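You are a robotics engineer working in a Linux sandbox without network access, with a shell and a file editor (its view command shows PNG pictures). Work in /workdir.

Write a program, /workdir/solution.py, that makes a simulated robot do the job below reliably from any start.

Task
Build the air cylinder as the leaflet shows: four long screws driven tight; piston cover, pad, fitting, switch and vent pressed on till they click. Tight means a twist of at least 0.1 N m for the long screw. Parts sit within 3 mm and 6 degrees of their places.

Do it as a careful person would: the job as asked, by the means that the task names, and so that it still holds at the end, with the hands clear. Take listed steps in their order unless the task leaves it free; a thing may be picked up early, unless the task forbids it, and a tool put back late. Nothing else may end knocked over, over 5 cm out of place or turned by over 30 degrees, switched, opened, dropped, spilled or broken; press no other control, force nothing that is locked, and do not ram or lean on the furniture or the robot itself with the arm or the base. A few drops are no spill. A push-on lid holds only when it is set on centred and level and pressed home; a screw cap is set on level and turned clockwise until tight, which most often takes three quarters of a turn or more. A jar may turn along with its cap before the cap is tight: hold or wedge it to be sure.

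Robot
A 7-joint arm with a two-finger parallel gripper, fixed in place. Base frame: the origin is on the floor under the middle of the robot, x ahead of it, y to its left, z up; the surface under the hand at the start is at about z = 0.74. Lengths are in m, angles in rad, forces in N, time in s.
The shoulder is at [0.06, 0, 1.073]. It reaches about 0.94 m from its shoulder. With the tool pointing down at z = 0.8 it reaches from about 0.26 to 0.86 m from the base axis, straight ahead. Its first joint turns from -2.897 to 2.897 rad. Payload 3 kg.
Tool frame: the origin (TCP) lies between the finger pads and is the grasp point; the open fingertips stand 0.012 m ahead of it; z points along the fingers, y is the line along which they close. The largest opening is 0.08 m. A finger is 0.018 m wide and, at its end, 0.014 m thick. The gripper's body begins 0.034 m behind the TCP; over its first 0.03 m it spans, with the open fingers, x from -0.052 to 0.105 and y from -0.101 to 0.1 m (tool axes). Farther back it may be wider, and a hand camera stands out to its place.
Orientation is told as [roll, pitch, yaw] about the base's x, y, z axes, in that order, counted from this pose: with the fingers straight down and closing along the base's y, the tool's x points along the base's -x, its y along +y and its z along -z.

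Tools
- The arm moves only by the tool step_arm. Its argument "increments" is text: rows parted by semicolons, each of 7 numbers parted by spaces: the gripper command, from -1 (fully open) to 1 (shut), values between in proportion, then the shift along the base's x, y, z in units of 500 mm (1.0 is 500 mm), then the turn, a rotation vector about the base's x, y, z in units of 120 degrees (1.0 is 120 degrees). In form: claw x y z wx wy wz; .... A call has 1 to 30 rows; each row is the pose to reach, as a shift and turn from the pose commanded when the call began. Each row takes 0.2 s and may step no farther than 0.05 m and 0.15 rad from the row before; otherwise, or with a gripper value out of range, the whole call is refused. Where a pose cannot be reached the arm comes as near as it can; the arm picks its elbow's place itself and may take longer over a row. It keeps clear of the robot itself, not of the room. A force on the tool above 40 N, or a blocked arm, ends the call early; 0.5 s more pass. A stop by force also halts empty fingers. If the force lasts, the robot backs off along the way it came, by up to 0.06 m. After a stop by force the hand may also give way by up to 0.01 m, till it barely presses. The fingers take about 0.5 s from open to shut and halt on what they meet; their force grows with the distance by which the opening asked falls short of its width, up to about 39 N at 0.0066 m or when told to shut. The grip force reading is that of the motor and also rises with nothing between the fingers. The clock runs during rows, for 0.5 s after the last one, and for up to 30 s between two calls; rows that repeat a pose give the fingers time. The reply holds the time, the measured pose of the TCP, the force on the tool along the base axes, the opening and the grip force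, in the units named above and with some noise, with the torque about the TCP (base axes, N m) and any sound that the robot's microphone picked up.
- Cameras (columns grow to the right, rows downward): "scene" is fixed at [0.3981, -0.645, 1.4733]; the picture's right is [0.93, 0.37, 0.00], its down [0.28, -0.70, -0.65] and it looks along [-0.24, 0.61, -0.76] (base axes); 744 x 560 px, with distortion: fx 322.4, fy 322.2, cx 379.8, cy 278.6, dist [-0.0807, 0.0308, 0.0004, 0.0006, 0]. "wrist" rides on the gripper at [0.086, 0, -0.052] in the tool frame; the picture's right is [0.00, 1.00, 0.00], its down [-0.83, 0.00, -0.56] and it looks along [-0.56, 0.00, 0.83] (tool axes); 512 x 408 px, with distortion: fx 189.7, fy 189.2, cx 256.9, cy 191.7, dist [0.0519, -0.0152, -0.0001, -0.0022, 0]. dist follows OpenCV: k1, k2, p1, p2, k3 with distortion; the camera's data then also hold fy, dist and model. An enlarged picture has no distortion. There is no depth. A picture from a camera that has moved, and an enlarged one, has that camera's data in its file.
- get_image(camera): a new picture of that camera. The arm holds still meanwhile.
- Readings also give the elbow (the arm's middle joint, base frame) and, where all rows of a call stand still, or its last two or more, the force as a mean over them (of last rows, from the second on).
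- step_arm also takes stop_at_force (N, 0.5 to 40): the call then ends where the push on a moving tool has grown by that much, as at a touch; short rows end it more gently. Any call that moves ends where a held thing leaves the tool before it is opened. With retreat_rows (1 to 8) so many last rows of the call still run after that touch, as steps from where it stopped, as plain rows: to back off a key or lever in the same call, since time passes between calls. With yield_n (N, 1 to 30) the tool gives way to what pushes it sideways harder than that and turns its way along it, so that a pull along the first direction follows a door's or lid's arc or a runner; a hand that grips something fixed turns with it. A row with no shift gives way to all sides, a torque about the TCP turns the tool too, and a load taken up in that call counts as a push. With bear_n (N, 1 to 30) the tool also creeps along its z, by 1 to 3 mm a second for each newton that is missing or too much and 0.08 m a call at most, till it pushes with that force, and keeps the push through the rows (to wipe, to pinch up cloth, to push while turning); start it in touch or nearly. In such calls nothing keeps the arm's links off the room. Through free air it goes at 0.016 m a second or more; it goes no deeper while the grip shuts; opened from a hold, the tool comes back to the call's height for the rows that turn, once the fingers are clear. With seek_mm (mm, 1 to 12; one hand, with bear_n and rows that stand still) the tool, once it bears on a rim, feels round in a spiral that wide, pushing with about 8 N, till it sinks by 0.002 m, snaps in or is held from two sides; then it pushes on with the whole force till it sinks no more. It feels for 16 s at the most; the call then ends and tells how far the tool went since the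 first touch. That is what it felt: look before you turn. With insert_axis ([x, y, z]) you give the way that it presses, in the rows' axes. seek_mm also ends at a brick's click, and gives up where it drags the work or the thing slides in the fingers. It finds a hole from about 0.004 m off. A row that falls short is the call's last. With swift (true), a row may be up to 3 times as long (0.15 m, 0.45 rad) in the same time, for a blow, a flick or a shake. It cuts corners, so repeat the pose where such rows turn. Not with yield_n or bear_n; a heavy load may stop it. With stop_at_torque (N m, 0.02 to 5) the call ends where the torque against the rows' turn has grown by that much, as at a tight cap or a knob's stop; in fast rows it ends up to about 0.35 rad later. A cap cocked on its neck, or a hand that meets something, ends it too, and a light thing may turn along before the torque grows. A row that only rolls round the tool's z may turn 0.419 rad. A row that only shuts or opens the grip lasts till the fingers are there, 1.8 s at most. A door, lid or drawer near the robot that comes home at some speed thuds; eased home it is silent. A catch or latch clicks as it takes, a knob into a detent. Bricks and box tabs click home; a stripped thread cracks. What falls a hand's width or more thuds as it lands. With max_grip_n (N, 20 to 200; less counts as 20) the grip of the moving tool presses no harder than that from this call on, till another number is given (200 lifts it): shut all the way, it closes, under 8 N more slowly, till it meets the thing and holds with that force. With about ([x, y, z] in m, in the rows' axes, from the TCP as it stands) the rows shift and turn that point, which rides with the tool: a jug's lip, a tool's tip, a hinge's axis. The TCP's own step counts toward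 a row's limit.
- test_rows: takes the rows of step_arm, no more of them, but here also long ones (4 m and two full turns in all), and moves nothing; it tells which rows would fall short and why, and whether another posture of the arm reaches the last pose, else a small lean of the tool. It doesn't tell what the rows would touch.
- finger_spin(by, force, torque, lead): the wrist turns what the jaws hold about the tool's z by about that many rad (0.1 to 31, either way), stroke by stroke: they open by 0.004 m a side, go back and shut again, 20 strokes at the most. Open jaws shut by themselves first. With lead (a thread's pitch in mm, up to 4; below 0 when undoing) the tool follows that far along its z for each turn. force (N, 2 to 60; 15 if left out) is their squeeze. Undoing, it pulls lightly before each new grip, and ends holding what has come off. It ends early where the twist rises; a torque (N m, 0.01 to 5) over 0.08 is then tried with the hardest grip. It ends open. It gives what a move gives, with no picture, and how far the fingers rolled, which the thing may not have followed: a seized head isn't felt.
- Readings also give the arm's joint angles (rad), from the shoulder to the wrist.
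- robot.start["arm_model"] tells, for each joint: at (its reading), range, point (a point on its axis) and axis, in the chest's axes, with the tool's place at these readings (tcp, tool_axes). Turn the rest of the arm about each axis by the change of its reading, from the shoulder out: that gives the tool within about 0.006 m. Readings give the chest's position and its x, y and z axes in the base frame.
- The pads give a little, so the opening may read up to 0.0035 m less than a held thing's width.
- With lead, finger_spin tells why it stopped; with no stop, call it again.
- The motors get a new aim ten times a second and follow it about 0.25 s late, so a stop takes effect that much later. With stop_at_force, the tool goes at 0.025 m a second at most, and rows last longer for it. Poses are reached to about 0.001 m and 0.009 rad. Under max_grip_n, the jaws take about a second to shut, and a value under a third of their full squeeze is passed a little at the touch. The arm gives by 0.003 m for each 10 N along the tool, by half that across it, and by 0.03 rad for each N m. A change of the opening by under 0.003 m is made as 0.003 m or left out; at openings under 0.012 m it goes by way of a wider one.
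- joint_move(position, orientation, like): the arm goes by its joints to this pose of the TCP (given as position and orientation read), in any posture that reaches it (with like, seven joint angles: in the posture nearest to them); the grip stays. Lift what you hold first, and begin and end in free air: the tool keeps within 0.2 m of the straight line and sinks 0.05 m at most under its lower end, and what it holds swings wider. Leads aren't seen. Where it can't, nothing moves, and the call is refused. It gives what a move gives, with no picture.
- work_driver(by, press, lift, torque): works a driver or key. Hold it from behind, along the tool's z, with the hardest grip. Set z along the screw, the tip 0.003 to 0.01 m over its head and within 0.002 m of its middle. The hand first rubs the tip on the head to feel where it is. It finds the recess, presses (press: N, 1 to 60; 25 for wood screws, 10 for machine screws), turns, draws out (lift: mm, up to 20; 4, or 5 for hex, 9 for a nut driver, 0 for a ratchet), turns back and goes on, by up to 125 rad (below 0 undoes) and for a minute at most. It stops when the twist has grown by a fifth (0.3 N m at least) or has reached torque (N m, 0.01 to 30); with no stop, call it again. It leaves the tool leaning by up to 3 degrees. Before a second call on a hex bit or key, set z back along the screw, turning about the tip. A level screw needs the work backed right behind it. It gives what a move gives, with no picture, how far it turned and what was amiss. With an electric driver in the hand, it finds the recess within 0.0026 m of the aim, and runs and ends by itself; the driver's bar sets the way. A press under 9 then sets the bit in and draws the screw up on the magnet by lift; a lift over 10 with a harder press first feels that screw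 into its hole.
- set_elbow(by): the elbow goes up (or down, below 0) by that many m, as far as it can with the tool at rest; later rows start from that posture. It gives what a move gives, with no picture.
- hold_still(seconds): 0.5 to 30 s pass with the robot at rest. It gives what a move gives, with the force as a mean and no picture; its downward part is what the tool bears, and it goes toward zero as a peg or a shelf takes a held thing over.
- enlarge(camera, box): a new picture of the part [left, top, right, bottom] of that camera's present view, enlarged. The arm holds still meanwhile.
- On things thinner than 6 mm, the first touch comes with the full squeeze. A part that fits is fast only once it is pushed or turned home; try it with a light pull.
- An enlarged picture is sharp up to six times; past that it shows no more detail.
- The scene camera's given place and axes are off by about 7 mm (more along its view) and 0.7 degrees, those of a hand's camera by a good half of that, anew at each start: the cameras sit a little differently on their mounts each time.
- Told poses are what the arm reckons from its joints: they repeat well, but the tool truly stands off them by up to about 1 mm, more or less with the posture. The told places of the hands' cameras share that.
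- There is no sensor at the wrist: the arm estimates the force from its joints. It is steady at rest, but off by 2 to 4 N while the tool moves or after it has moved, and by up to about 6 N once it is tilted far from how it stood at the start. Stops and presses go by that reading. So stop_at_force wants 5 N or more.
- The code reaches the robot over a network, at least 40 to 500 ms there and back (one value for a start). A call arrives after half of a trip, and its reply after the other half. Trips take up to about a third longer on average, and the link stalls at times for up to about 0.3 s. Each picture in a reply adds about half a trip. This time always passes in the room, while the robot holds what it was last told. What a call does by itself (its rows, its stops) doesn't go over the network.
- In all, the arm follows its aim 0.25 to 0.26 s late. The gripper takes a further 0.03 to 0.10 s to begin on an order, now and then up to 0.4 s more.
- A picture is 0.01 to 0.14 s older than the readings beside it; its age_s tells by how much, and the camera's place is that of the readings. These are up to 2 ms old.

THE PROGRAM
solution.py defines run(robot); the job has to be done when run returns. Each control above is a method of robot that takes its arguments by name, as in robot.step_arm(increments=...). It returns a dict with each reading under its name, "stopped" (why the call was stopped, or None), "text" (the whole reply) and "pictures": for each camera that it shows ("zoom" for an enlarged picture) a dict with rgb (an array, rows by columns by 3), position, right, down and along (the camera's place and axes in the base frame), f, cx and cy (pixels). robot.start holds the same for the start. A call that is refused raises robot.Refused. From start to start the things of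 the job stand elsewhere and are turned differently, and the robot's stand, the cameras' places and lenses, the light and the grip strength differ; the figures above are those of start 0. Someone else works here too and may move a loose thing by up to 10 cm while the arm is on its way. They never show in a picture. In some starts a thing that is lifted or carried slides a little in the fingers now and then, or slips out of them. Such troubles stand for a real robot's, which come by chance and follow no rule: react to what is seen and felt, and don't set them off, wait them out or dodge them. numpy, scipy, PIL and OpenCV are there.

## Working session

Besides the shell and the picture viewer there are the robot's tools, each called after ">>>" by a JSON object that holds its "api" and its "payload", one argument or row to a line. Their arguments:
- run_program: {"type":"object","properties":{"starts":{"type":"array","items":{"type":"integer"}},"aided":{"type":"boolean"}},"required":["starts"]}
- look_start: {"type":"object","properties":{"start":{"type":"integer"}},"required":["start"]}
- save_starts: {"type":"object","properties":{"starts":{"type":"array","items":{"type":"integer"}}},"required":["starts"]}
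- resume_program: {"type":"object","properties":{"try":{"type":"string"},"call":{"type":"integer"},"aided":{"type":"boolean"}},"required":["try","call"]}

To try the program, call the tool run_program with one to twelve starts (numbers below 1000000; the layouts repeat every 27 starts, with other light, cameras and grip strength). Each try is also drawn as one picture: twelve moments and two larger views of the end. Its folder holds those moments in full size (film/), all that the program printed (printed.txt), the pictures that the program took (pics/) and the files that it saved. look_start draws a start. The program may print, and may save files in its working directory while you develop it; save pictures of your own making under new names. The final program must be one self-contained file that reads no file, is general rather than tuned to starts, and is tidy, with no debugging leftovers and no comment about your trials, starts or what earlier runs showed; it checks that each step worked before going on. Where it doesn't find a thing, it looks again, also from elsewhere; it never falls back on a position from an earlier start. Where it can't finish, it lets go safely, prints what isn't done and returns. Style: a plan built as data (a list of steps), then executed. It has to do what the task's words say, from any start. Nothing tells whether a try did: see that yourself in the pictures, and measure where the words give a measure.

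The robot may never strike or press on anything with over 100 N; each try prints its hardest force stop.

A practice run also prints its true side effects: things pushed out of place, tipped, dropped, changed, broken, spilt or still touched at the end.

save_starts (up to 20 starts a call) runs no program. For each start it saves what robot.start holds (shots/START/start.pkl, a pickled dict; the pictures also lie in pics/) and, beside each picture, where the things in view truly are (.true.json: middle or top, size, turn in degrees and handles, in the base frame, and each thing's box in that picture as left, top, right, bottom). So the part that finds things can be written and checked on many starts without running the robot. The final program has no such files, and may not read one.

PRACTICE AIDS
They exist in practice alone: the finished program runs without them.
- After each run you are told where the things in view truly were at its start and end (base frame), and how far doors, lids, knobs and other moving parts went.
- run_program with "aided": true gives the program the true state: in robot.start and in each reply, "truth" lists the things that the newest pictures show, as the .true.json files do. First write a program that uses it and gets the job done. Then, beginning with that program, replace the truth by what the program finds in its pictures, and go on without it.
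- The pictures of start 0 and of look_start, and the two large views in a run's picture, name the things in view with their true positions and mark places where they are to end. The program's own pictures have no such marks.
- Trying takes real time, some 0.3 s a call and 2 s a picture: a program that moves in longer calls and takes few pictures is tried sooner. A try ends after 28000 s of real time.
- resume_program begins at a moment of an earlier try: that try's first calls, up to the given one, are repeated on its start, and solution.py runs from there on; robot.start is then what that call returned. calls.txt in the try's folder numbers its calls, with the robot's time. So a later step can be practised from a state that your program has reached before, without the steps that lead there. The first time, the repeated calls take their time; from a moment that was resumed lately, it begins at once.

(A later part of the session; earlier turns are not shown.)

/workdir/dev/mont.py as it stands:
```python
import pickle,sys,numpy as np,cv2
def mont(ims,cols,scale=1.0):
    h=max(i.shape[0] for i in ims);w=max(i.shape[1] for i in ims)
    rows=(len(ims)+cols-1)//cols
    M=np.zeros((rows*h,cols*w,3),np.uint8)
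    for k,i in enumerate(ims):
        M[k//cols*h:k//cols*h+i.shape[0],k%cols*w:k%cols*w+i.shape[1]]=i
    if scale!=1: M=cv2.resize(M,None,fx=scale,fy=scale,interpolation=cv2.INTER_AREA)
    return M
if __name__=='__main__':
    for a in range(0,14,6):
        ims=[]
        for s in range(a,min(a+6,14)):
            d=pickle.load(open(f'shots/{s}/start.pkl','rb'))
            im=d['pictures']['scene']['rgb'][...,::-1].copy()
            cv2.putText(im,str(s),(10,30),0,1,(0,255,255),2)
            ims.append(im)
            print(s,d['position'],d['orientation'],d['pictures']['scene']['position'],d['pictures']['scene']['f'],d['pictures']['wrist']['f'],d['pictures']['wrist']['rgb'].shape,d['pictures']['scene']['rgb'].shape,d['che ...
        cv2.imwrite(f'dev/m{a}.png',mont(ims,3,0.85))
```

View /workdir/dev/show.png

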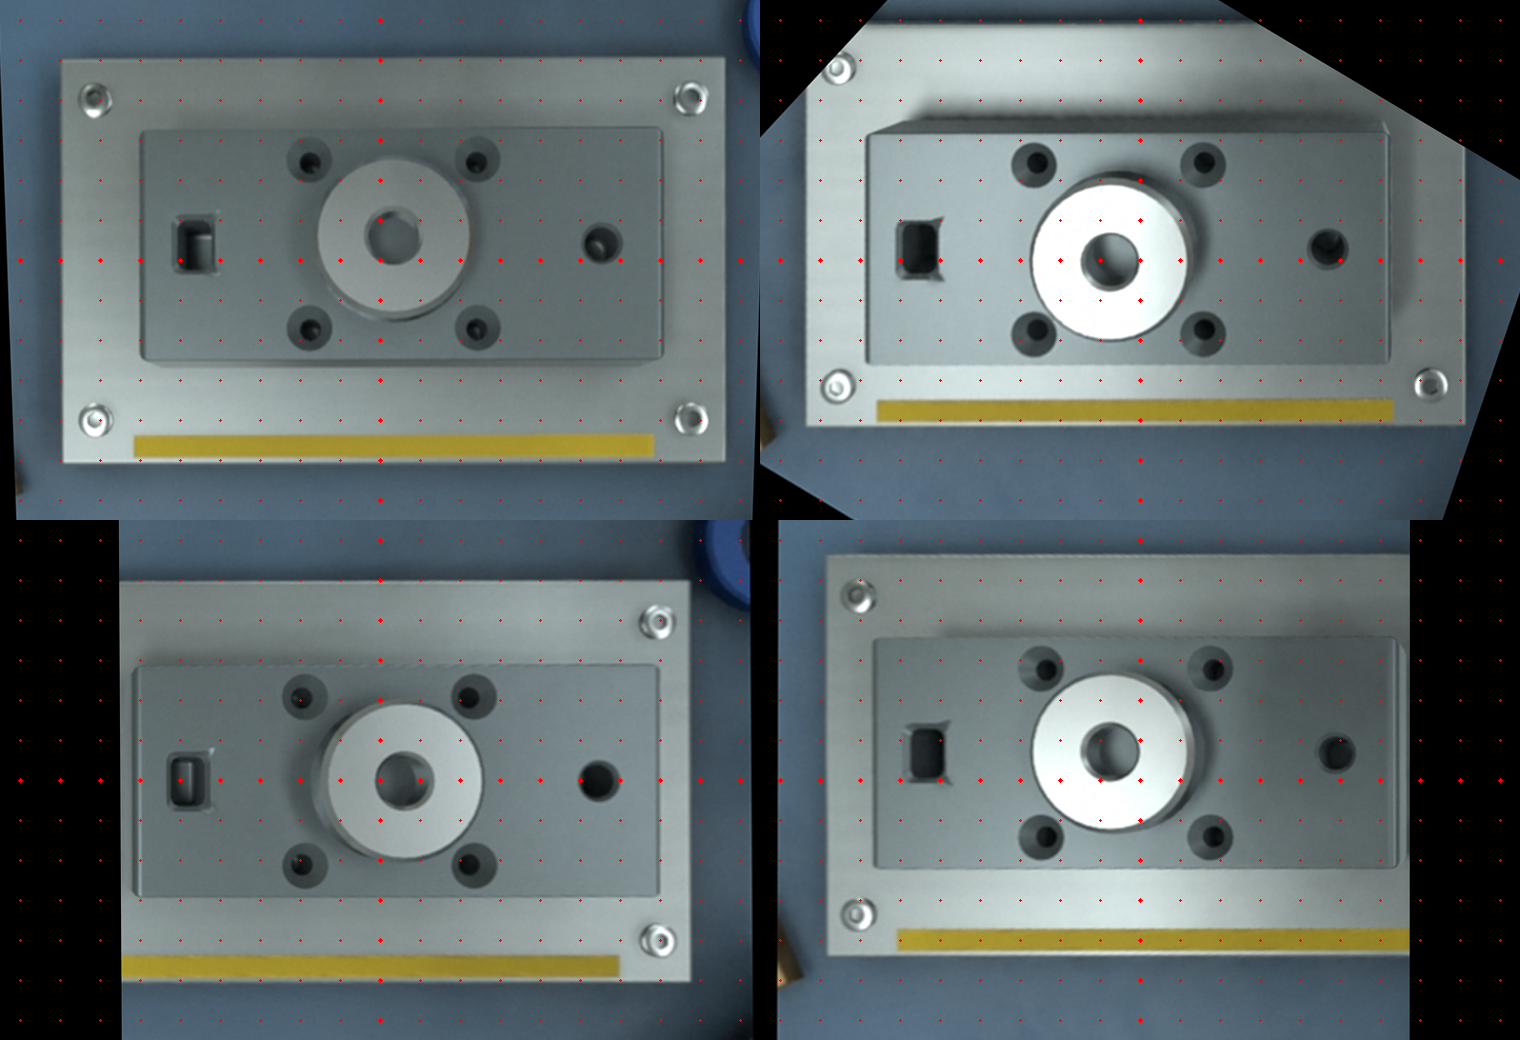

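```bash
mkdir -p /workdir/dev/src; cd /workdir/dev/src; cat > 10_basics.py <<'E'
"""Builds the air cylinder of the leaflet.

The wrist camera is calibrated on the fixture and the bench is surveyed. Every
part is then measured where it lies, gripped clear of its neighbours, measured
again in the fingers, set in its place and checked there.
"""
from dataclasses import dataclass, field

import cv2
import numpy as np
from scipy.spatial.transform import Rotation

MM = 0.001
DEG = np.pi / 180
EX, EY, UP = np.eye(3)
BENCH_Z = 0.74
TOOL_DOWN = np.diag([-1.0, 1.0, -1.0])


class Trouble(Exception):
    """A step did not work as it should."""


# ---------------------------------------------------------------- geometry

def unit(v):
    return v / (np.linalg.norm(v, axis=-1, keepdims=True) + 1e-12)


def length(v):
    return float(np.linalg.norm(v))


def flat(v):
    return np.array([v[0], v[1], 0.0])


def turn(rotvec):
    return cv2.Rodrigues(np.asarray(rotvec, float))[0]


def turn_between(a, b):
    """The shortest turn that takes direction a to direction b."""
    return turn(unit(np.cross(a, b)) * angle_between(a, b))


def rotvec_of(rot):
    return Rotation.from_matrix(rot).as_rotvec()


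def angle_between(a, b):
    return float(np.arctan2(length(np.cross(a, b)), np.dot(a, b)))


def heading(v):
    return float(np.arctan2(v[1], v[0]))


def wrap(angle, period=2 * np.pi):
    return (angle + period / 2) % period - period / 2


def pose(p=(0, 0, 0), rot=None):
    t = np.eye(4)
    t[:3, 3] = p
    if rot is not None:
        t[:3, :3] = rot
    return t


def inverse(t):
    return pose(-t[:3, :3].T @ t[:3, 3], t[:3, :3].T)


def apply(t, points):
    return np.asarray(points, float) @ t[:3, :3].T + t[:3, 3]


def shifted(t, by):
    return pose(t[:3, 3] + by, t[:3, :3])


def nudged(t, x):
    """The pose shifted by x[:3] and turned by x[3:] about its own origin."""
    return pose(t[:3, 3] + x[:3], turn(x[3:6]) @ t[:3, :3])


def blend(a, b, share):
    rot = turn(share * rotvec_of(b[:3, :3] @ a[:3, :3].T)) @ a[:3, :3]
    return pose(a[:3, 3] + share * (b[:3, 3] - a[:3, 3]), rot)


def tool_axes(yaw, tilt=0.0):
    """Fingers down with the camera behind them as seen along yaw; a positive
    tilt raises the camera's side."""
    return turn(UP * yaw) @ turn(EY * tilt) @ TOOL_DOWN

E
cat > 20_shapes.py <<'E'

# ---------------------------------------------------------------- shapes

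class Block:
    """A box between two corners, in mm."""

    def __init__(self, low, high, edges=True):
        low, high = np.array(low) * MM, np.array(high) * MM
        self.centre, self.half = (low + high) / 2, np.abs(high - low) / 2
        self.radius = length(self.half)
        signs = np.array([[x, y, z] for x in (-1, 1) for y in (-1, 1) for z in (-1, 1)])
        self.corners = self.centre + signs * self.half
        self.lines = [self.corners[[i, i | bit]] for i in range(8) for bit in (1, 2, 4)
                      if edges and not i & bit]

    def distance(self, points):
        q = np.abs(points - self.centre) - self.half
        return np.linalg.norm(np.maximum(q, 0), axis=-1) + np.minimum(q.max(-1), 0)

    def contains(self, points):
        return (np.abs(points - self.centre) < self.half - 0.1 * MM).all(-1)

    def outline(self, eye):
        return []

    def skin(self, step):
        ticks = [np.linspace(-h, h, int(2 * h / step) + 2) for h in self.half]
        grid = np.stack(np.meshgrid(*ticks), -1).reshape(-1, 3)
        return self.centre + grid[(np.abs(grid) > self.half - 1e-9).any(1)]


class Lathe:
    """A turned body, from its outer and inner profiles: (radius, height) in mm."""

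    def __init__(self, outer, inner=(), at=(0, 0), edges=True):
        self.outer = np.array(outer, float) * MM
        self.inner = np.array(inner, float).reshape(-1, 2) * MM
        self.foot = np.array([*at, 0]) * MM
        low, high = self.outer[0, 1], self.outer[-1, 1]
        self.centre = self.foot + UP * (low + high) / 2
        self.radius = np.hypot(self.outer[:, 0].max(), (high - low) / 2)
        self.bands = [(a, b) for a, b in zip(self.outer, self.outer[1:]) if b[1] > a[1]]
        self.lines = [circle(r / MM, z / MM, at) for r, z in [*self.outer, *self.inner]
                      if edges and r > 0]

    def cylindrical(self, points):
        q = points - self.foot
        return np.hypot(q[..., 0], q[..., 1]), q[..., 2]

    def distance(self, points):
        r, z = self.cylindrical(points)
        gaps = []
        for a, b in self.bands:
            side, end = r - max(a[0], b[0]), np.maximum(a[1] - z, z - b[1])
            gaps.append(np.hypot(np.maximum(side, 0), np.maximum(end, 0))
                        + np.minimum(np.maximum(side, end), 0))
        return np.min(gaps, 0)

    def contains(self, points):
        r, z = self.cylindrical(points)
        slack = 0.1 * MM
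        inside = (z > self.outer[0, 1] + slack) & (z < self.outer[-1, 1] - slack)
        for dz in (-slack / 2, slack / 2):
            inside &= r < np.interp(z + dz, self.outer[:, 1], self.outer[:, 0]) - slack
            if len(self.inner):
                inside &= r > np.interp(z + dz, self.inner[:, 1], self.inner[:, 0]) + slack
        return inside

    def outline(self, eye):
        """The lines along which the body's sides turn away from an eye."""
        e = eye - self.foot
        lines = []
        for a, b in self.bands:
            slope = (b[0] - a[0]) / (b[1] - a[1])
            cos = (a[0] + slope * (e[2] - a[1])) / (np.hypot(e[0], e[1]) + 1e-9)
            if abs(cos) < 1 and b[1] - a[1] > 2 * MM:
                for side in (-1, 1):
                    out = turn(UP * (heading(e) + side * np.arccos(cos)))[:, 0]
                    lines.append(np.array([self.foot + out * r + UP * z for r, z in (a, b)]))
        return lines

    def skin(self, step):
        rim = np.vstack([[0, self.outer[0, 1]], self.outer, [0, self.outer[-1, 1]]])
        rings = []
        for a, b in zip(rim, rim[1:]):
            for r, z in np.linspace(a, b, int(length(b - a) / step) + 2)[:-1]:
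                phi = np.linspace(0, 2 * np.pi, int(2 * np.pi * r / step) + 2)[:-1]
                rings.append(np.stack([r * np.cos(phi), r * np.sin(phi), z + 0 * phi], 1))
        return self.foot + np.vstack(rings)


def circle(radius, z, at=(0, 0)):
    phi = np.linspace(0, 2 * np.pi, 97)
    return MM * np.stack([at[0] + radius * np.cos(phi), at[1] + radius * np.sin(phi), z + 0 * phi], 1)


def rectangle(x0, y0, x1, y1, z):
    corners = MM * np.array([[x0, y0, z], [x1, y0, z], [x1, y1, z], [x0, y1, z]])
    return [corners[[i, (i + 1) % 4]] for i in range(4)]


def ring(outer, inner, height, bevel=0.8, lead=1.0):
    ro, ri = outer / 2, inner / 2
    return Lathe([(ro - bevel, 0), (ro, bevel), (ro, height - bevel), (ro - bevel, height)],
                 [(ri + lead, 0), (ri, lead), (ri, height - lead), (ri + lead, height)])


class Shape:
    """Solid bodies and further visible lines, in a thing's own frame."""

    def __init__(self, *solids, lines=()):
        self.solids = solids
        self.lines = [line for solid in solids for line in solid.lines] + list(lines)
        self.skin = np.vstack([solid.skin(4 * MM) for solid in solids])
        self.centre = (self.skin.min(0) + self.skin.max(0)) / 2
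        self.radius = float(np.linalg.norm(self.skin - self.centre, axis=1).max())

    def distance(self, points):
        return np.min([solid.distance(points) for solid in self.solids], 0)

    def hides(self, points, eye):
        """Which points the shape hides from an eye, all in the shape's frame."""
        hidden = np.zeros(len(points), bool)
        way = unit(eye - points)
        shares = np.linspace(0.05, 1, 48) ** 2
        for solid in self.solids:
            nearest = ((solid.centre - points) * way).sum(1)
            room = solid.radius ** 2 + nearest ** 2 - ((solid.centre - points) ** 2).sum(1)
            chord = np.sqrt(np.maximum(room, 0))
            some = np.flatnonzero((room > 0) & (nearest + chord > 0) & ~hidden)
            enter = np.maximum(nearest - chord, 0)[some, None]
            steps = enter + ((nearest + chord)[some, None] - enter) * shares
            hidden[some] = solid.contains(points[some, None] + steps[..., None] * way[some, None]).any(1)
        return hidden

    def edges(self, eye, step):
        """Points along the lines that an eye sees, and the lines' directions there."""
        points, ways = [], []
        for line in self.lines + [line for solid in self.solids for line in solid.outline(eye)]:
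            run = np.r_[0, np.cumsum(np.linalg.norm(np.diff(line, axis=0), axis=1))]
            count = max(2, round(run[-1] / step))
            at = (np.arange(count) + 0.5) / count * run[-1]
            points.append(np.stack([np.interp(at, run, line[:, k]) for k in range(3)], 1))
            ways.append(unit(np.diff(line, axis=0))[np.searchsorted(run, at) - 1])
        points, ways = np.vstack(points), np.vstack(ways)
        seen = ~self.hides(points, eye)
        return points[seen], ways[seen]

E
cat > 40_sight.py <<'E'

# ---------------------------------------------------------------- pictures

class View:
    """An undistorted wrist picture with the pose of the tool that took it."""

    def __init__(self, picture, tool, opening):
        self.rgb = np.asarray(picture["rgb"])
        self.f, self.centre = picture["f"], np.array([picture["cx"], picture["cy"]]) - 0.5
        self.size = np.array(self.rgb.shape[1::-1])
        self.tool, self.opening = tool, opening
        self.tones = np.log(self.rgb.astype(np.float32) + 16)
        self.ridge_maps = {}

    def project(self, points):
        """Pixels of points in the camera's frame."""
        return self.centre + self.f * points[..., :2] / np.maximum(points[..., 2:], 1e-3)

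    def within(self, pixels, margin=0):
        return ((pixels >= margin) & (pixels <= self.size - 1 - margin)).all(-1)

    def ridges(self, blur):
        """Edge strength (0 to 1) as a vector at twice the angle of the edge's normal."""
        if blur not in self.ridge_maps:
            soft = cv2.GaussianBlur(self.tones, (0, 0), max(1.0, blur / 2))
            gx, gy = (cv2.Sobel(soft, cv2.CV_32F, 1 - k, k, scale=max(1.0, blur / 2) / 8) for k in (0, 1))
            xx, yy, xy = (gx * gx).mean(2), (gy * gy).mean(2), (gx * gy).mean(2)
            floor = max(0.02 ** 2, 6 * float(np.median(xx + yy)))
            ridge = np.dstack([xx - yy, 2 * xy]) / (xx + yy + floor)[..., None]
            self.ridge_maps[blur] = cv2.GaussianBlur(ridge, (0, 0), blur / 2)
        return self.ridge_maps[blur]


def sample(image, pixels):
    """The image's values at an array of pixels, whose last axis is (column, row)."""
    return cv2.remap(image, pixels.astype(np.float32), None, cv2.INTER_LINEAR, borderMode=cv2.BORDER_REPLICATE)


@dataclass
class Sighting:
    """A shape in a view. place(x) is its pose in the camera's frame for the
    unknowns x; screens are (shape, pose in the camera's frame) that may hide it."""
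    view: View
    shape: Shape
    place: object
    screens: list = field(default_factory=list)

    def edges(self, x, count):
        """Visible edge points: their pixels, normals and motion with the unknowns."""
        t = self.place(x)
        eye = inverse(t)[:3, 3]
        step = max(self.shape.radius / count, 2.5 * length(eye - self.shape.centre) / self.view.f)
        points, ways = self.shape.edges(eye, step)
        seen = self.view.within(self.view.project(apply(t, points)), 4)
        for shape, where in self.screens:
            seen[seen] &= ~shape.hides(apply(inverse(where) @ t, points[seen]), inverse(where)[:3, 3])
        points, ways = points[seen], ways[seen]
        pixels = self.view.project(apply(t, points))
        along = unit(self.view.project(apply(t, points + ways * 1e-4)) - pixels)
        motion = np.stack([(self.view.project(apply(self.place(x + 1e-5 * d), points)) - pixels) / 1e-5
                           for d in np.eye(len(x))], -1)
        return pixels, along[:, ::-1] * [1, -1], motion


def search_edges(sightings, x, spread, rng):
    """The unknowns near x at which most model edges lie on picture edges: a
    random search that narrows down, on ever sharper pictures."""
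    edges = [s.edges(x, 10) for s in sightings]
    motion = np.concatenate([m for _, _, m in edges]) * spread
    if len(motion) < 10:
        return x
    reach = np.sqrt((motion ** 2).sum((1, 2)).mean())
    tries = rng.normal(size=(1500, len(x)))
    scatter = np.minimum(1, 1 / (np.sqrt((motion ** 2).sum(1).mean(0)) + 1e-9))
    for blur in [b for b in (12, 8, 5, 3, 2) if b <= max(reach / 3, 2)][-4:] + [2]:
        score = np.zeros(len(tries))
        for sighting, (pixels, normal, moves) in zip(sightings, edges):
            if len(pixels):
                ridge = sample(sighting.view.ridges(blur), pixels + np.tensordot(tries * spread, moves, (1, 2)))
                double = np.stack([normal[:, 0] ** 2 - normal[:, 1] ** 2, 2 * normal[:, 0] * normal[:, 1]], 1)
                score += ridge.reshape(len(tries), -1) @ double.ravel()
        score = score / len(motion) - 0.004 * (tries ** 2).sum(1)
        best = tries[np.argsort(-score)[:40]]
        jitter = rng.normal(size=(600, len(x))) * np.minimum(0.6, scatter * blur * 0.6)
        tries = np.vstack([best, best[(rng.random(600) ** 2 * 40).astype(int)] + jitter])
    return x + best[0] * spread


def nearest_edges(view, pixels, normal, width):
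    """For each point: how far along its normal the likeliest picture edge lies, and its weight."""
    steps = np.arange(-np.ceil(2.5 * width) - 2, np.ceil(2.5 * width) + 2.1, 0.5)
    across = pixels[:, None] + steps[:, None] * normal[:, None]
    along = normal[:, None, ::-1] * [1, -1]
    profile = sum(sample(view.tones, across + k * along) for k in (-1.5, -0.5, 0.5, 1.5)) / 4
    slope = np.sqrt(((profile[:, 3:] - profile[:, :-3]) ** 2).mean(2)) / 1.5
    slope = (slope[:, 1:] + slope[:, :-1]) / 2
    before, here, after = slope[:, :-2], slope[:, 1:-1], slope[:, 2:]
    offset = steps[3:-3] + 0.25 * (before - after) / np.minimum(before - 2 * here + after, -1e-9)
    strength = np.where((here > before) & (here >= after), here ** 2 / (here ** 2 + 0.025 ** 2), 0)
    pick = (np.arange(len(pixels)), (strength * np.exp(-0.5 * (offset / width) ** 2)).argmax(1))
    return np.where(strength[pick] > 0, offset[pick], 0), strength[pick]


def fit_edges(sightings, spread, search=True):
    """Finds the unknowns (0 +- spread) that lay the shapes' edges on the pictures'.
    Returns them with the share of the model's edges that the pictures bear out."""
    spread = np.asarray(spread, float)
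    x = np.zeros(len(spread))
    if search:
        x = search_edges(sightings, x, spread, np.random.default_rng(0))
    support = 0.0
    for width in (2.5, 2.0, 1.5, 1.2, 1.0):
        rows, offsets, weights = [], [], []
        for sighting in sightings:
            pixels, normal, motion = sighting.edges(x, 25)
            if len(pixels):
                offset, weight = nearest_edges(sighting.view, pixels, normal, width)
                rows.append((motion * normal[..., None]).sum(1) * spread)
                offsets.append(offset)
                weights.append(weight)
        if not rows:
            return x, 0.0
        rows, offsets, weights = np.vstack(rows), np.concatenate(offsets), np.concatenate(weights)
        step = np.zeros(len(x))
        for _ in range(4):
            trust = weights / (1 + ((offsets - rows @ step) / width) ** 2) ** 2
            gain = rows.T * trust * 0.1
            step = np.linalg.solve(gain @ rows + np.eye(len(x)), gain @ offsets - x / spread)
        x = x + step * spread
        support = float(trust.mean())
    return x, support

E
cd /workdir; cat > dev/lib.py <<'E'
import glob,pickle,sys,time
for f in sorted(glob.glob('/workdir/dev/src/*.py')): exec(compile(open(f).read(),f,'exec'))
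from mont import mont
EYE0=pose([0.0864,0,-0.052],np.stack([EY,np.cross([-0.5615,0,0.8275],EY),[-0.5615,0,0.8275]],1))
def told(z): return pose(z['position'],Rotation.from_matrix(np.stack([z['right'],z['down'],z['along']],1)).as_matrix())
def draw(s,x,scale=1,col=(0,0,255),im=None,count=25):
    if im is None: im=cv2.resize(s.view.rgb[...,::-1],None,fx=scale,fy=scale,interpolation=cv2.INTER_CUBIC)
    px,n,m=s.edges(x,count)
    for p in (px+0.5)*scale-0.5: 
        q=tuple(np.round(p).astype(int)); 
        if 0<=q[0]<im.shape[1] and 0<=q[1]<im.shape[0]: im[q[1],q[0]]=col
    return im
def line_res(sights,x,width=1.5):
    """per line mean residual solved as radial / z offsets (mm)"""
    shape=sights[0].shape; keep=shape.lines; sol=shape.solids
    for k,l in enumerate(keep):
        A=[];b=[];w=[]
        for s in sights:
            t=s.place(x); eye=inverse(t)[:3,3]
            if len(l)==2: P=np.linspace(l[0],l[1],42)[1:-1]; W=np.tile(unit(l[1]-l[0]),(40,1))
            else: P=l[:-1]; W=unit(np.roll(P,-1,0)-np.roll(P,1,0))
            ok=~shape.hides(P,eye)&s.view.within(s.view.project(apply(t,P)),5)
            for sh,wh in s.screens: ok&=~sh.hides(apply(inverse(wh)@t,P),inverse(wh)[:3,3])
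            P=P[ok];W=W[ok]
            if len(P)<3: continue
            pr=lambda Q:s.view.project(apply(t,Q))
            px=pr(P); n=unit(pr(P+W*1e-4)-px)[:,::-1]*[1,-1]
            o,wt=nearest_edges(s.view,px,n,width)
            D=[EX,EY,UP]+([np.cross(W,UP)] if len(l)>2 else [])
            A.append(np.stack([((pr(P+d*1e-5)-px)*n).sum(1)*100 for d in D],1)); b.append(o); w.append(wt)
        if not A: continue
        A=np.vstack(A);b=np.concatenate(b);w=np.concatenate(w); st=np.zeros(A.shape[1])
        for _ in range(6):
            tr=w/(1+((b-A@st)/1.0)**2)**2; st=np.linalg.solve((A.T*tr)@A+np.eye(len(st))*2,(A.T*tr)@b)
        desc=f'line {np.round(l[0]/MM,1)}->{np.round(l[1]/MM,1)}' if len(l)==2 else f'circ c{np.round(l[:-1].mean(0)/MM,1)} r{length(l[0]-l[:-1].mean(0))/MM:.2f}'
        print(desc,'n',len(b),'sup %.2f'%tr.mean(),'d',np.round(st,2))
np.set_printoptions(suppress=True,linewidth=200,precision=4)
E
cat > dev/cal1.py <<'E'
from lib import *
H=30;PH=10
FIX=Shape(Block((-90,-55,0),(90,55,PH)),Block((-63.5,-29,PH),(67.5,29,H)),Lathe([(19.5,H),(19.5,H+9),(18.2,H+10)],[(6,H),(6,H+9),(7,H+10)]),
  lines=rectangle(-70,-53,70,-47,PH)+[circle(5.7,H,(x,y)) for x in(-21,21) for y in (-21,21)]+[circle(5,H,(52,0))])
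d=pickle.load(open('runs/010_start4/close.pkl','rb'))
keys=['f0.19_0','f0.19_-1.57','f0.19_1.57','f0.19_2.6','f0.1_0','low','tp','tm','hi']
for mode in ('cam','tcp'):
    V=[View(d[k],told(d[k])@inverse(EYE0) if mode=='cam' else pose(d[k]['tcp'],d[k]['R']),0.08) for k in keys]
    F=pose([0.471,0.353,0.74],turn(UP*(0.78-np.pi/2))); eye=EYE0
    for it in range(2):
        S=[Sighting(v,FIX,lambda x,v=v,F=F,eye=eye:inverse(v.tool@nudged(eye,x[6:]))@nudged(F,x[:6])) for v in V]
        t=time.time()
        x,sup=fit_edges(S,[.005,.005,.003,.001,.001,.01]+[.003]*3+[.005]*3,search=it==0)
        F=nudged(F,x[:6]); eye=nudged(eye,x[6:])
        print(mode,time.time()-t,sup,F[:3,3],rotvec_of(F[:3,:3]),eye[:3,3],rotvec_of(eye[:3,:3]@EYE0[:3,:3].T))
    S2=[]
    for k,v in zip(keys,V):
        s=Sighting(v,FIX,lambda x,v=v:inverse(v.tool@eye)@nudged(F,x))
        y,sup=fit_edges([s],[.002]*3+[.0003,.0003,.003]); print(k,np.round(y*1000,2),round(sup,2))
        S2.append(Sighting(v,FIX,lambda x,s=s,y=y:s.place(y)))
    if mode=='cam':
        line_res(S2,np.zeros(1),2.5)
        cv2.imwrite('dev/show.png',mont([draw(s,np.zeros(1),1.5,count=100) for s in S2[:4]],2))
E
cd /workdir; PYTHONPATH=dev python3 dev/cal1.py
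```

```text
Traceback (most recent call last):
  File "/workdir/dev/cal1.py", line 1, in <module>
    from lib import *
  File "/workdir/dev/lib.py", line 2, in <module>
    for f in sorted(glob.glob('/workdir/dev/src/*.py')): exec(compile(open(f).read(),f,'exec'))
                                                         ~~~~^^^^^^^^^^^^^^^^^^^^^^^^^^^^^^^^^^
  File "/workdir/dev/src/10_basics.py", line 9, in <module>
    import cv2
ModuleNotFoundError: No module named 'cv2'
```

View /workdir/dev/show.png

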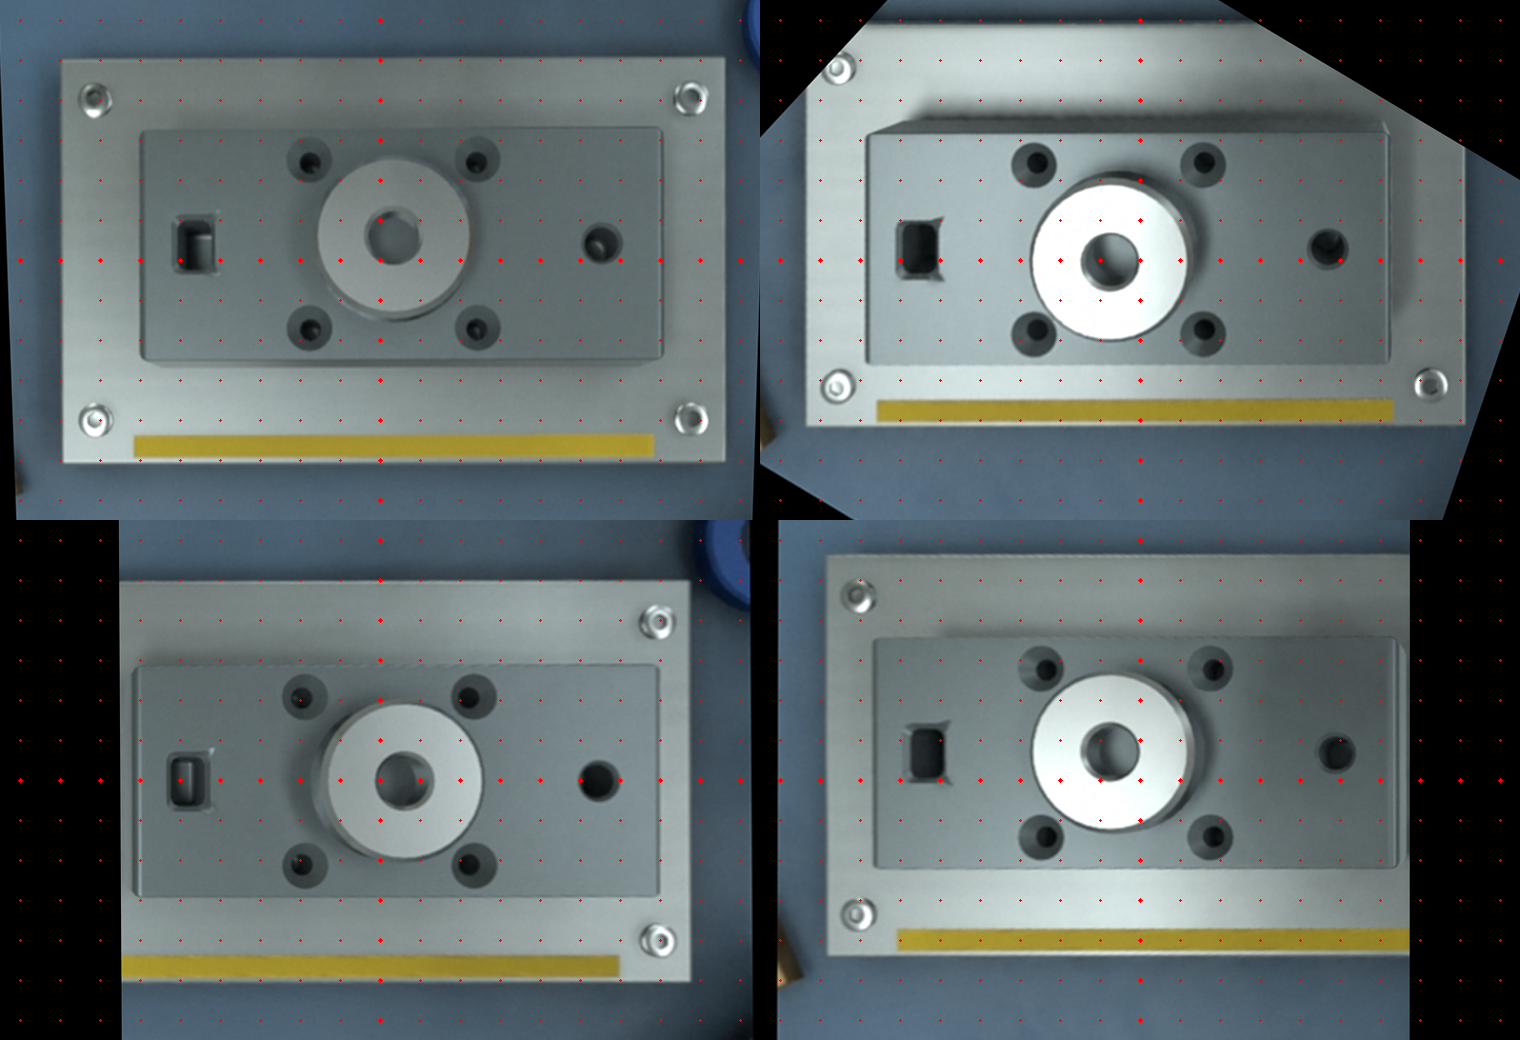

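```bash
cd /workdir; cat > dev/cal1.py <<'E'
from lib import *
H=30;PH=10
def fixture(H,PH): return Shape(Block((-90,-55,0),(90,55,PH)),Block((-63.5,-29,PH),(67.5,29,H)),Lathe([(19.5,H),(19.5,H+9),(18.2,H+10)],[(6,H),(6,H+9),(7,H+10)]),
  lines=rectangle(-70,-53,70,-47,PH)+[circle(5.7,H,(x,y)) for x in(-21,21) for y in (-21,21)]+[circle(5,H,(52,0))])
FIX=fixture(H,PH)
TOP=fixture(H,PH); TOP.lines=TOP.lines[-5:]+rectangle(-63.5,-29,67.5,29,H); 
d=pickle.load(open('runs/010_start4/close.pkl','rb'))
keys=['f0.19_0','f0.19_-1.57','f0.19_1.57','f0.19_2.6','f0.1_0','low','tp','tm','hi']
from scipy.optimize import least_squares
V=[View(d[k],told(d[k])@inverse(EYE0),0.08) for k in keys]
F0=pose([0.469,0.353,0.74],turn(UP*(0.78-np.pi/2))); eye=EYE0
P=np.array([[x,y,H] for x in(-21,21) for y in (-21,21)]+[[52,0,H]])*MM
obs=[];S=[]
for k,v in zip(keys,V):
    s=Sighting(v,TOP,lambda x,v=v:inverse(v.tool@eye)@nudged(F0,x))
    t=time.time();y,sup=fit_edges([s],[.005,.005,.002,.001,.001,.01]); print(k,np.round(y*1000,2),round(sup,2),time.time()-t)
    obs.append(v.project(apply(s.place(y),P))); S.append(draw(s,y,1,count=100))
cv2.imwrite('dev/show.png',mont(S,3,0.8))
for mode in ('cam','tcp'):
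    tools=[told(d[k])@inverse(EYE0) if mode=='cam' else pose(d[k]['tcp'],d[k]['R']) for k in keys]
    def res(x): return np.concatenate([(v.project(apply(inverse(t@nudged(EYE0,x[6:12]))@nudged(F0,x[:6]),P*(1+x[12])))-o).ravel() for v,t,o in zip(V,tools,obs)])
    r=least_squares(res,np.zeros(13),loss='soft_l1'); print(mode,r.x*1000,np.round(np.sqrt((r.fun.reshape(len(V),-1)**2).mean(1)),2))
E
python3 dev/cal1.py
```

```text
f0.19_0 [ 6.49  2.84  0.87 -0.04 -0.    2.75] 0.73 0.11130499839782715
f0.19_-1.57 [ 1.98 -2.26 -0.47  0.01  0.01  0.71] 0.65 0.09430360794067383
f0.19_1.57 [ 2.07  7.31  0.2  -0.03 -0.02  1.87] 0.72 0.0927591323852539
f0.19_2.6 [-2.08  5.6  -0.21 -0.02  0.01  2.29] 0.8 0.09396815299987793
f0.1_0 [ 6.34  2.6   0.47 -0.03 -0.04  4.07] 0.71 0.09152936935424805
low [ 6.43  2.53  0.6  -0.03 -0.06  3.83] 0.58 0.11830449104309082
tp [ 5.35  0.88  0.17 -0.03 -0.    5.42] 0.68 0.09221100807189941
tm [ 6.92  3.32  2.02 -0.   -0.05  2.06] 0.59 0.08976960182189941
hi [ 6.5   3.2  -0.19 -0.    0.01  2.64] 0.69 0.09070181846618652
cam [ 1.9178  2.9362  3.6518 -0.8078 -1.7444  8.3179  2.9664  3.22   -3.2688  1.4721  0.708  -5.1804 -0.0805] [0.42 0.83 0.53 0.53 0.21 0.22 0.34 0.59 0.24]
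tcp [ 1.7949  3.9625  4.4105 -1.8143  0.2048  9.032   1.5418  3.2359 -3.968   1.9516  4.4313 -5.808  -2.4518] [0.58 0.73 0.15 0.36 0.71 0.41 0.31 0.62 0.34]
```

```bash
cd /workdir; cat > dev/t.py <<'E'
from lib import *
for f in ('runs/010_start4/close.pkl','runs/007_start4/close.pkl'):
  d=pickle.load(open(f,'rb'))
  for k,z in list(d.items())[:12]:
    c=pose(z['tcp'],z['R'])@EYE0
    print(k,z['tcp'],np.round((z['position']-c[:3,3])*1000,2),np.round(rotvec_of(told(z)[:3,:3]@c[:3,:3].T)*1000,1),z['age_s'])
for s in range(8):
    d=pickle.load(open(f'shots/{s}/start.pkl','rb')); z=d['pictures']['wrist']
    T=pose(d['position'],Rotation.from_euler('xyz',d['orientation']).as_matrix()@TOOL_DOWN); c=T@EYE0
    print(s,np.round((z['position']-c[:3,3])*1000,2),np.round(rotvec_of(told(z)[:3,:3]@c[:3,:3].T)*1000,1),z['f'],z['cx'],z['cy'],z['dist'], np.array(d['arm_model']['tcp'])+d['chest position']-d['position'])
E
python3 dev/t.py
```

```text
f0.19_0 [0.4685 0.352  0.9597] [ 0.41 -0.27  0.47] [-0.8 -0.  -0.2] 0.027
f0.19_-1.57 [0.4685 0.3533 0.96  ] [ 0.28 -1.16 -0.17] [-1.5  0.4  0.7] 0.051
f0.19_1.57 [0.4689 0.3533 0.96  ] [ 0.22 -1.14 -0.37] [ 0.9  2.  -0.6] 0.037
f0.19_2.6 [0.469  0.3537 0.96  ] [ 0.05 -0.98 -0.23] [-0.3  1.9 -0.5] 0.044
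f0.1_0 [0.4689 0.3531 0.87  ] [ 0.3  -0.63 -0.06] [-1.1  0.9  0.1] 0.04
low [0.4686 0.353  0.8199] [ 0.64 -0.52  0.07] [ 0.2 -0.6  0. ] 0.035
tp [0.4685 0.3531 0.9603] [ 0.62 -0.73 -0.1 ] [-0.4  1.3  0.4] 0.051
tm [0.3838 0.2679 0.9301] [ 0.39 -0.68  0.15] [-2.4  0.7  0.6] 0.055
hi [0.4689 0.353  1.1006] [ 0.21 -0.67 -0.13] [-1.4 -0.1  0. ] 0.025
seal0 [0.6276 0.3495 0.9045] [ 0.27 -0.4  -0.61] [-0.1 -0.   0.1] 0.023
seal1 [0.5693 0.2925 0.9032] [ 0.44 -0.95  0.11] [-0.2 -0.7  0.7] 0.036
cap0 [0.5157 0.2311 0.8741] [-0.21 -0.52 -0.21] [ 0.1  0.1 -0. ] 0.05
fix [0.5173 0.4025 0.9546] [-0.11 -0.88 -0.64] [ 1.9  0.6 -1. ] 0.047
fix2 [0.5175 0.4028 0.8556] [ 0.09 -0.78 -0.34] [ 1.3  0.7 -0.6] 0.039
fix3 [0.4592 0.3442 0.8784] [ 0.74 -0.34  0.06] [-1.9  1.   0.4] 0.032
cap [0.5324 0.2484 0.8644] [ 0.2  -0.52  0.26] [ 0.5 -0.   1.6] 0.049
gasket [0.3852 0.4764 0.8624] [-0.17 -0.24 -0.34] [2.6 1.9 0.4] 0.029
gasket2 [0.3271 0.4192 0.8663] [ 0.31  0.02 -0.03] [-0.7  1.6  1.3] 0.055
switch [0.3275 0.6066 0.9355] [ 0.6  -0.48 -0.81] [-1.4 -0.4  1.5] 0.046
switch2 [0.2767 0.5004 0.9232] [ 0.04 -0.65  0.1 ] [-1.7 -0.2  0.7] 0.023
rod [0.3189 0.4549 1.0136] [-0.   -0.64  0.36] [-1.1 -1.5  1.6] 0.025
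vent [0.2355 0.584  0.832 ] [ 0.16 -0.47  0.39] [ 0.2 -0.4  1. ] 0.045
spring [0.0565 0.5927 0.868 ] [ 0.28 -0.55 -0.13] [-0.8  0.2  0.1] 0.032
magnet [0.2566 0.4567 0.8514] [ 0.21 -0.63  0.  ] [-0.5 -0.6 -1.7] 0.048
0 [ 0.   -1.2  -0.03] [ 1.4 -1.3  2.7] 189.7 256.9 191.7 [ 0.0519 -0.0152 -0.0001 -0.0022  0.    ] [ 0.     -0.0002  0.0001]
1 [-0.4  0.8  0.1] [ 0.5 -2.  -0.1] 189.7 256.9 191.7 [ 0.0519 -0.0152 -0.0001 -0.0022  0.    ] [-0.0001 -0.0002 -0.    ]
2 [ 0.3  -0.57 -0.03] [ 1.1 -0.7 -0.3] 189.7 256.9 191.7 [ 0.0519 -0.0152 -0.0001 -0.0022  0.    ] [-0.0001  0.      0.0002]
3 [-0.3 -1.  -0.3] [0.3 0.5 1.1] 189.7 256.9 191.7 [ 0.0519 -0.0152 -0.0001 -0.0022  0.    ] [ 0.0001 -0.0001 -0.0002]
4 [ 0.3  -0.97  0.  ] [-0.7 -0.7  1.4] 189.7 256.9 191.7 [ 0.0519 -0.0152 -0.0001 -0.0022  0.    ] [-0.0003 -0.0001 -0.0001]
5 [-0.4 -1.   0.1] [ 0.8  0.6 -0.6] 189.7 256.9 191.7 [ 0.0519 -0.0152 -0.0001 -0.0022  0.    ] [ 0.0002  0.0001 -0.0002]
6 [ 0.6 -1.   0.1] [ 1.1 -2.4 -1.1] 189.7 256.9 191.7 [ 0.0519 -0.0152 -0.0001 -0.0022  0.    ] [-0.0001 -0.0001 -0.    ]
7 [-0.3 -0.7  0. ] [-1.8  0.3 -0.9] 189.7 256.9 191.7 [ 0.0519 -0.0152 -0.0001 -0.0022  0.    ] [ 0.0002  0.     -0.0002]
```

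```bash
cd /workdir; cat > dev/cal1.py <<'E'
from lib import *
H=32;PH=12
def fixture(H,PH): return Shape(Block((-90,-55,0),(90,55,PH)),Block((-63.5,-29,PH),(67.5,29,H)),Lathe([(19.5,H),(19.5,H+7),(18.2,H+8)],[(6,H),(6,H+7),(7,H+8)]),
  lines=rectangle(-70,-53,70,-47,PH)+[circle(5.7,H,(x,y)) for x in(-21,21) for y in (-21,21)]+[circle(5,H,(52,0))])
FIX=fixture(H,PH)
TOP=fixture(H,PH); TOP.lines=TOP.lines[-5:]+rectangle(-63.5,-29,67.5,29,H); 
d=pickle.load(open('runs/010_start4/close.pkl','rb'))
keys=['f0.19_0','f0.19_-1.57','f0.19_1.57','f0.19_2.6','f0.1_0','low','tp','tm','hi']
V=[View(d[k],told(d[k])@inverse(EYE0),0.08) for k in keys]
F=nudged(pose([0.469,0.353,0.738],turn(UP*(0.78-np.pi/2))),np.array([1.9178,2.9362,3.6518,0,0,8.3179])*MM); eye=nudged(EYE0,np.array([2.9664,3.22,-3.2688,1.4721,0.708,-5.1804])*MM)
S=[]
for k,v in zip(keys,V):
    s=Sighting(v,TOP,lambda x,v=v:inverse(v.tool@eye)@nudged(F,x))
    y,sup=fit_edges([s],[.001,.001,.001,.0001,.0001,.003]); print(k,np.round(y*1000,2),round(sup,2))
    S.append(Sighting(v,FIX,lambda x,s=s,y=y:s.place(y)))
cv2.imwrite('dev/show.png',mont([draw(S[i],np.zeros(1),1.5,count=100) for i in (0,3,4,7)],2))
line_res(S,np.zeros(1),4)
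E
python3 dev/cal1.py
```

```text
f0.19_0 [ 0.05  0.08  0.31 -0.   -0.    0.22] 0.72
f0.19_-1.57 [-0.19 -0.04  0.11 -0.   -0.   -0.06] 0.63
f0.19_1.57 [-0.01 -0.16 -0.09 -0.   -0.   -0.1 ] 0.71
f0.19_2.6 [-0.11  0.23 -0.41 -0.   -0.   -0.07] 0.79
f0.1_0 [-0.13 -0.03 -0.   -0.   -0.    0.69] 0.69
low [-0.05  0.04  0.07 -0.   -0.    0.79] 0.53
tp [-0.13  0.18 -0.3  -0.   -0.    0.47] 0.63
tm [-0.26  0.11  0.01 -0.   -0.    0.25] 0.54
hi [ 0.11 -0.12  0.25 -0.    0.   -0.08] 0.68
line [-90. -55.   0.]->[-90. -55.  12.] n 134 sup 0.44 d [ 0.03  0.23 -0.  ]
line [-90. -55.   0.]->[ 90. -55.   0.] n 199 sup 0.34 d [ 0.   -0.1  -0.85]
line [-90. -55.  12.]->[-90.  55.  12.] n 261 sup 0.86 d [ 0.66  0.   -1.08]
line [-90. -55.  12.]->[ 90. -55.  12.] n 306 sup 0.43 d [-0.   -0.15  0.37]
line [-90.  55.   0.]->[90. 55.  0.] n 24 sup 0.57 d [ 0.    0.28 -0.02]
line [-90.  55.  12.]->[90. 55. 12.] n 298 sup 0.72 d [ 0.   -0.3  -1.84]
line [ 90. -55.   0.]->[ 90. -55.  12.] n 49 sup 0.77 d [-0.16 -0.09  0.  ]
line [ 90. -55.  12.]->[90. 55. 12.] n 235 sup 0.76 d [ 0.01 -0.   -2.22]
line [-63.5 -29.   12. ]->[-63.5 -29.   32. ] n 245 sup 0.72 d [ 0.24  0.52 -0.  ]
line [-63.5 -29.   12. ]->[-63.5  29.   12. ] n 40 sup 0.97 d [ 1.1 -0.   0.1]
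line [-63.5 -29.   12. ]->[ 67.5 -29.   12. ] n 238 sup 0.70 d [ 0.   -0.21  0.  ]
line [-63.5 -29.   32. ]->[-63.5  29.   32. ] n 342 sup 0.71 d [-0.16  0.   -0.53]
line [-63.5 -29.   32. ]->[ 67.5 -29.   32. ] n 354 sup 0.81 d [ 0.    0.01 -0.08]
line [-63.5  29.   12. ]->[-63.5  29.   32. ] n 80 sup 0.82 d [ 0.48 -0.23  0.  ]
line [-63.5  29.   12. ]->[67.5 29.  12. ] n 40 sup 0.40 d [ 0.    0.06 -0.01]
line [-63.5  29.   32. ]->[67.5 29.  32. ] n 357 sup 0.64 d [-0.    0.01 -0.01]
line [ 67.5 -29.   12. ]->[ 67.5 -29.   32. ] n 243 sup 0.61 d [-0.17  0.51 -0.  ]
line [ 67.5 -29.   12. ]->[67.5 29.  12. ] n 40 sup 0.84 d [ 0.9  -0.   -0.08]
line [ 67.5 -29.   32. ]->[67.5 29.  32. ] n 320 sup 0.73 d [-0.06  0.    0.06]
line [67.5 29.  12. ]->[67.5 29.  32. ] n 80 sup 0.53 d [ 0.58 -0.8   0.  ]
circ c[-0.  0. 32.] r19.50 n 399 sup 0.54 d [-0.09 -0.06  0.3   0.27]
circ c[-0.  0. 39.] r19.50 n 861 sup 0.38 d [-0.03 -0.03  0.41  0.12]
circ c[-0. -0. 40.] r18.20 n 864 sup 0.64 d [-0.02 -0.06  2.21  0.16]
circ c[-0.  0. 32.] r6.00 n 372 sup 0.53 d [-0.06 -0.06  0.91  0.17]
circ c[-0.  0. 39.] r6.00 n 848 sup 0.43 d [-0.03 -0.05  0.91  0.34]
circ c[-0.  0. 40.] r7.00 n 864 sup 0.38 d [-0.06 -0.16  0.61 -0.31]
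line [-70. -53.  12.]->[ 70. -53.  12.] n 319 sup 0.75 d [-0.   -0.06 -1.8 ]
line [ 70. -53.  12.]->[ 70. -47.  12.] n 280 sup 0.73 d [-0.15 -0.   -1.49]
line [ 70. -47.  12.]->[-70. -47.  12.] n 353 sup 0.79 d [-0.   -0.46 -1.62]
line [-70. -47.  12.]->[-70. -53.  12.] n 280 sup 0.85 d [ 0.25  0.   -0.69]
circ c[-21. -21.  32.] r5.70 n 864 sup 0.71 d [-0.17 -0.11  0.33 -0.04]
circ c[-21.  21.  32.] r5.70 n 825 sup 0.64 d [-0.09  0.06  0.21 -0.03]
circ c[ 21. -21.  32.] r5.70 n 864 sup 0.75 d [-0.03 -0.16  0.22 -0.05]
circ c[21. 21. 32.] r5.70 n 821 sup 0.71 d [ 0.08  0.02  0.22 -0.04]
circ c[52.  0. 32.] r5.00 n 864 sup 0.60 d [ 0.17 -0.05  0.45  0.04]
```

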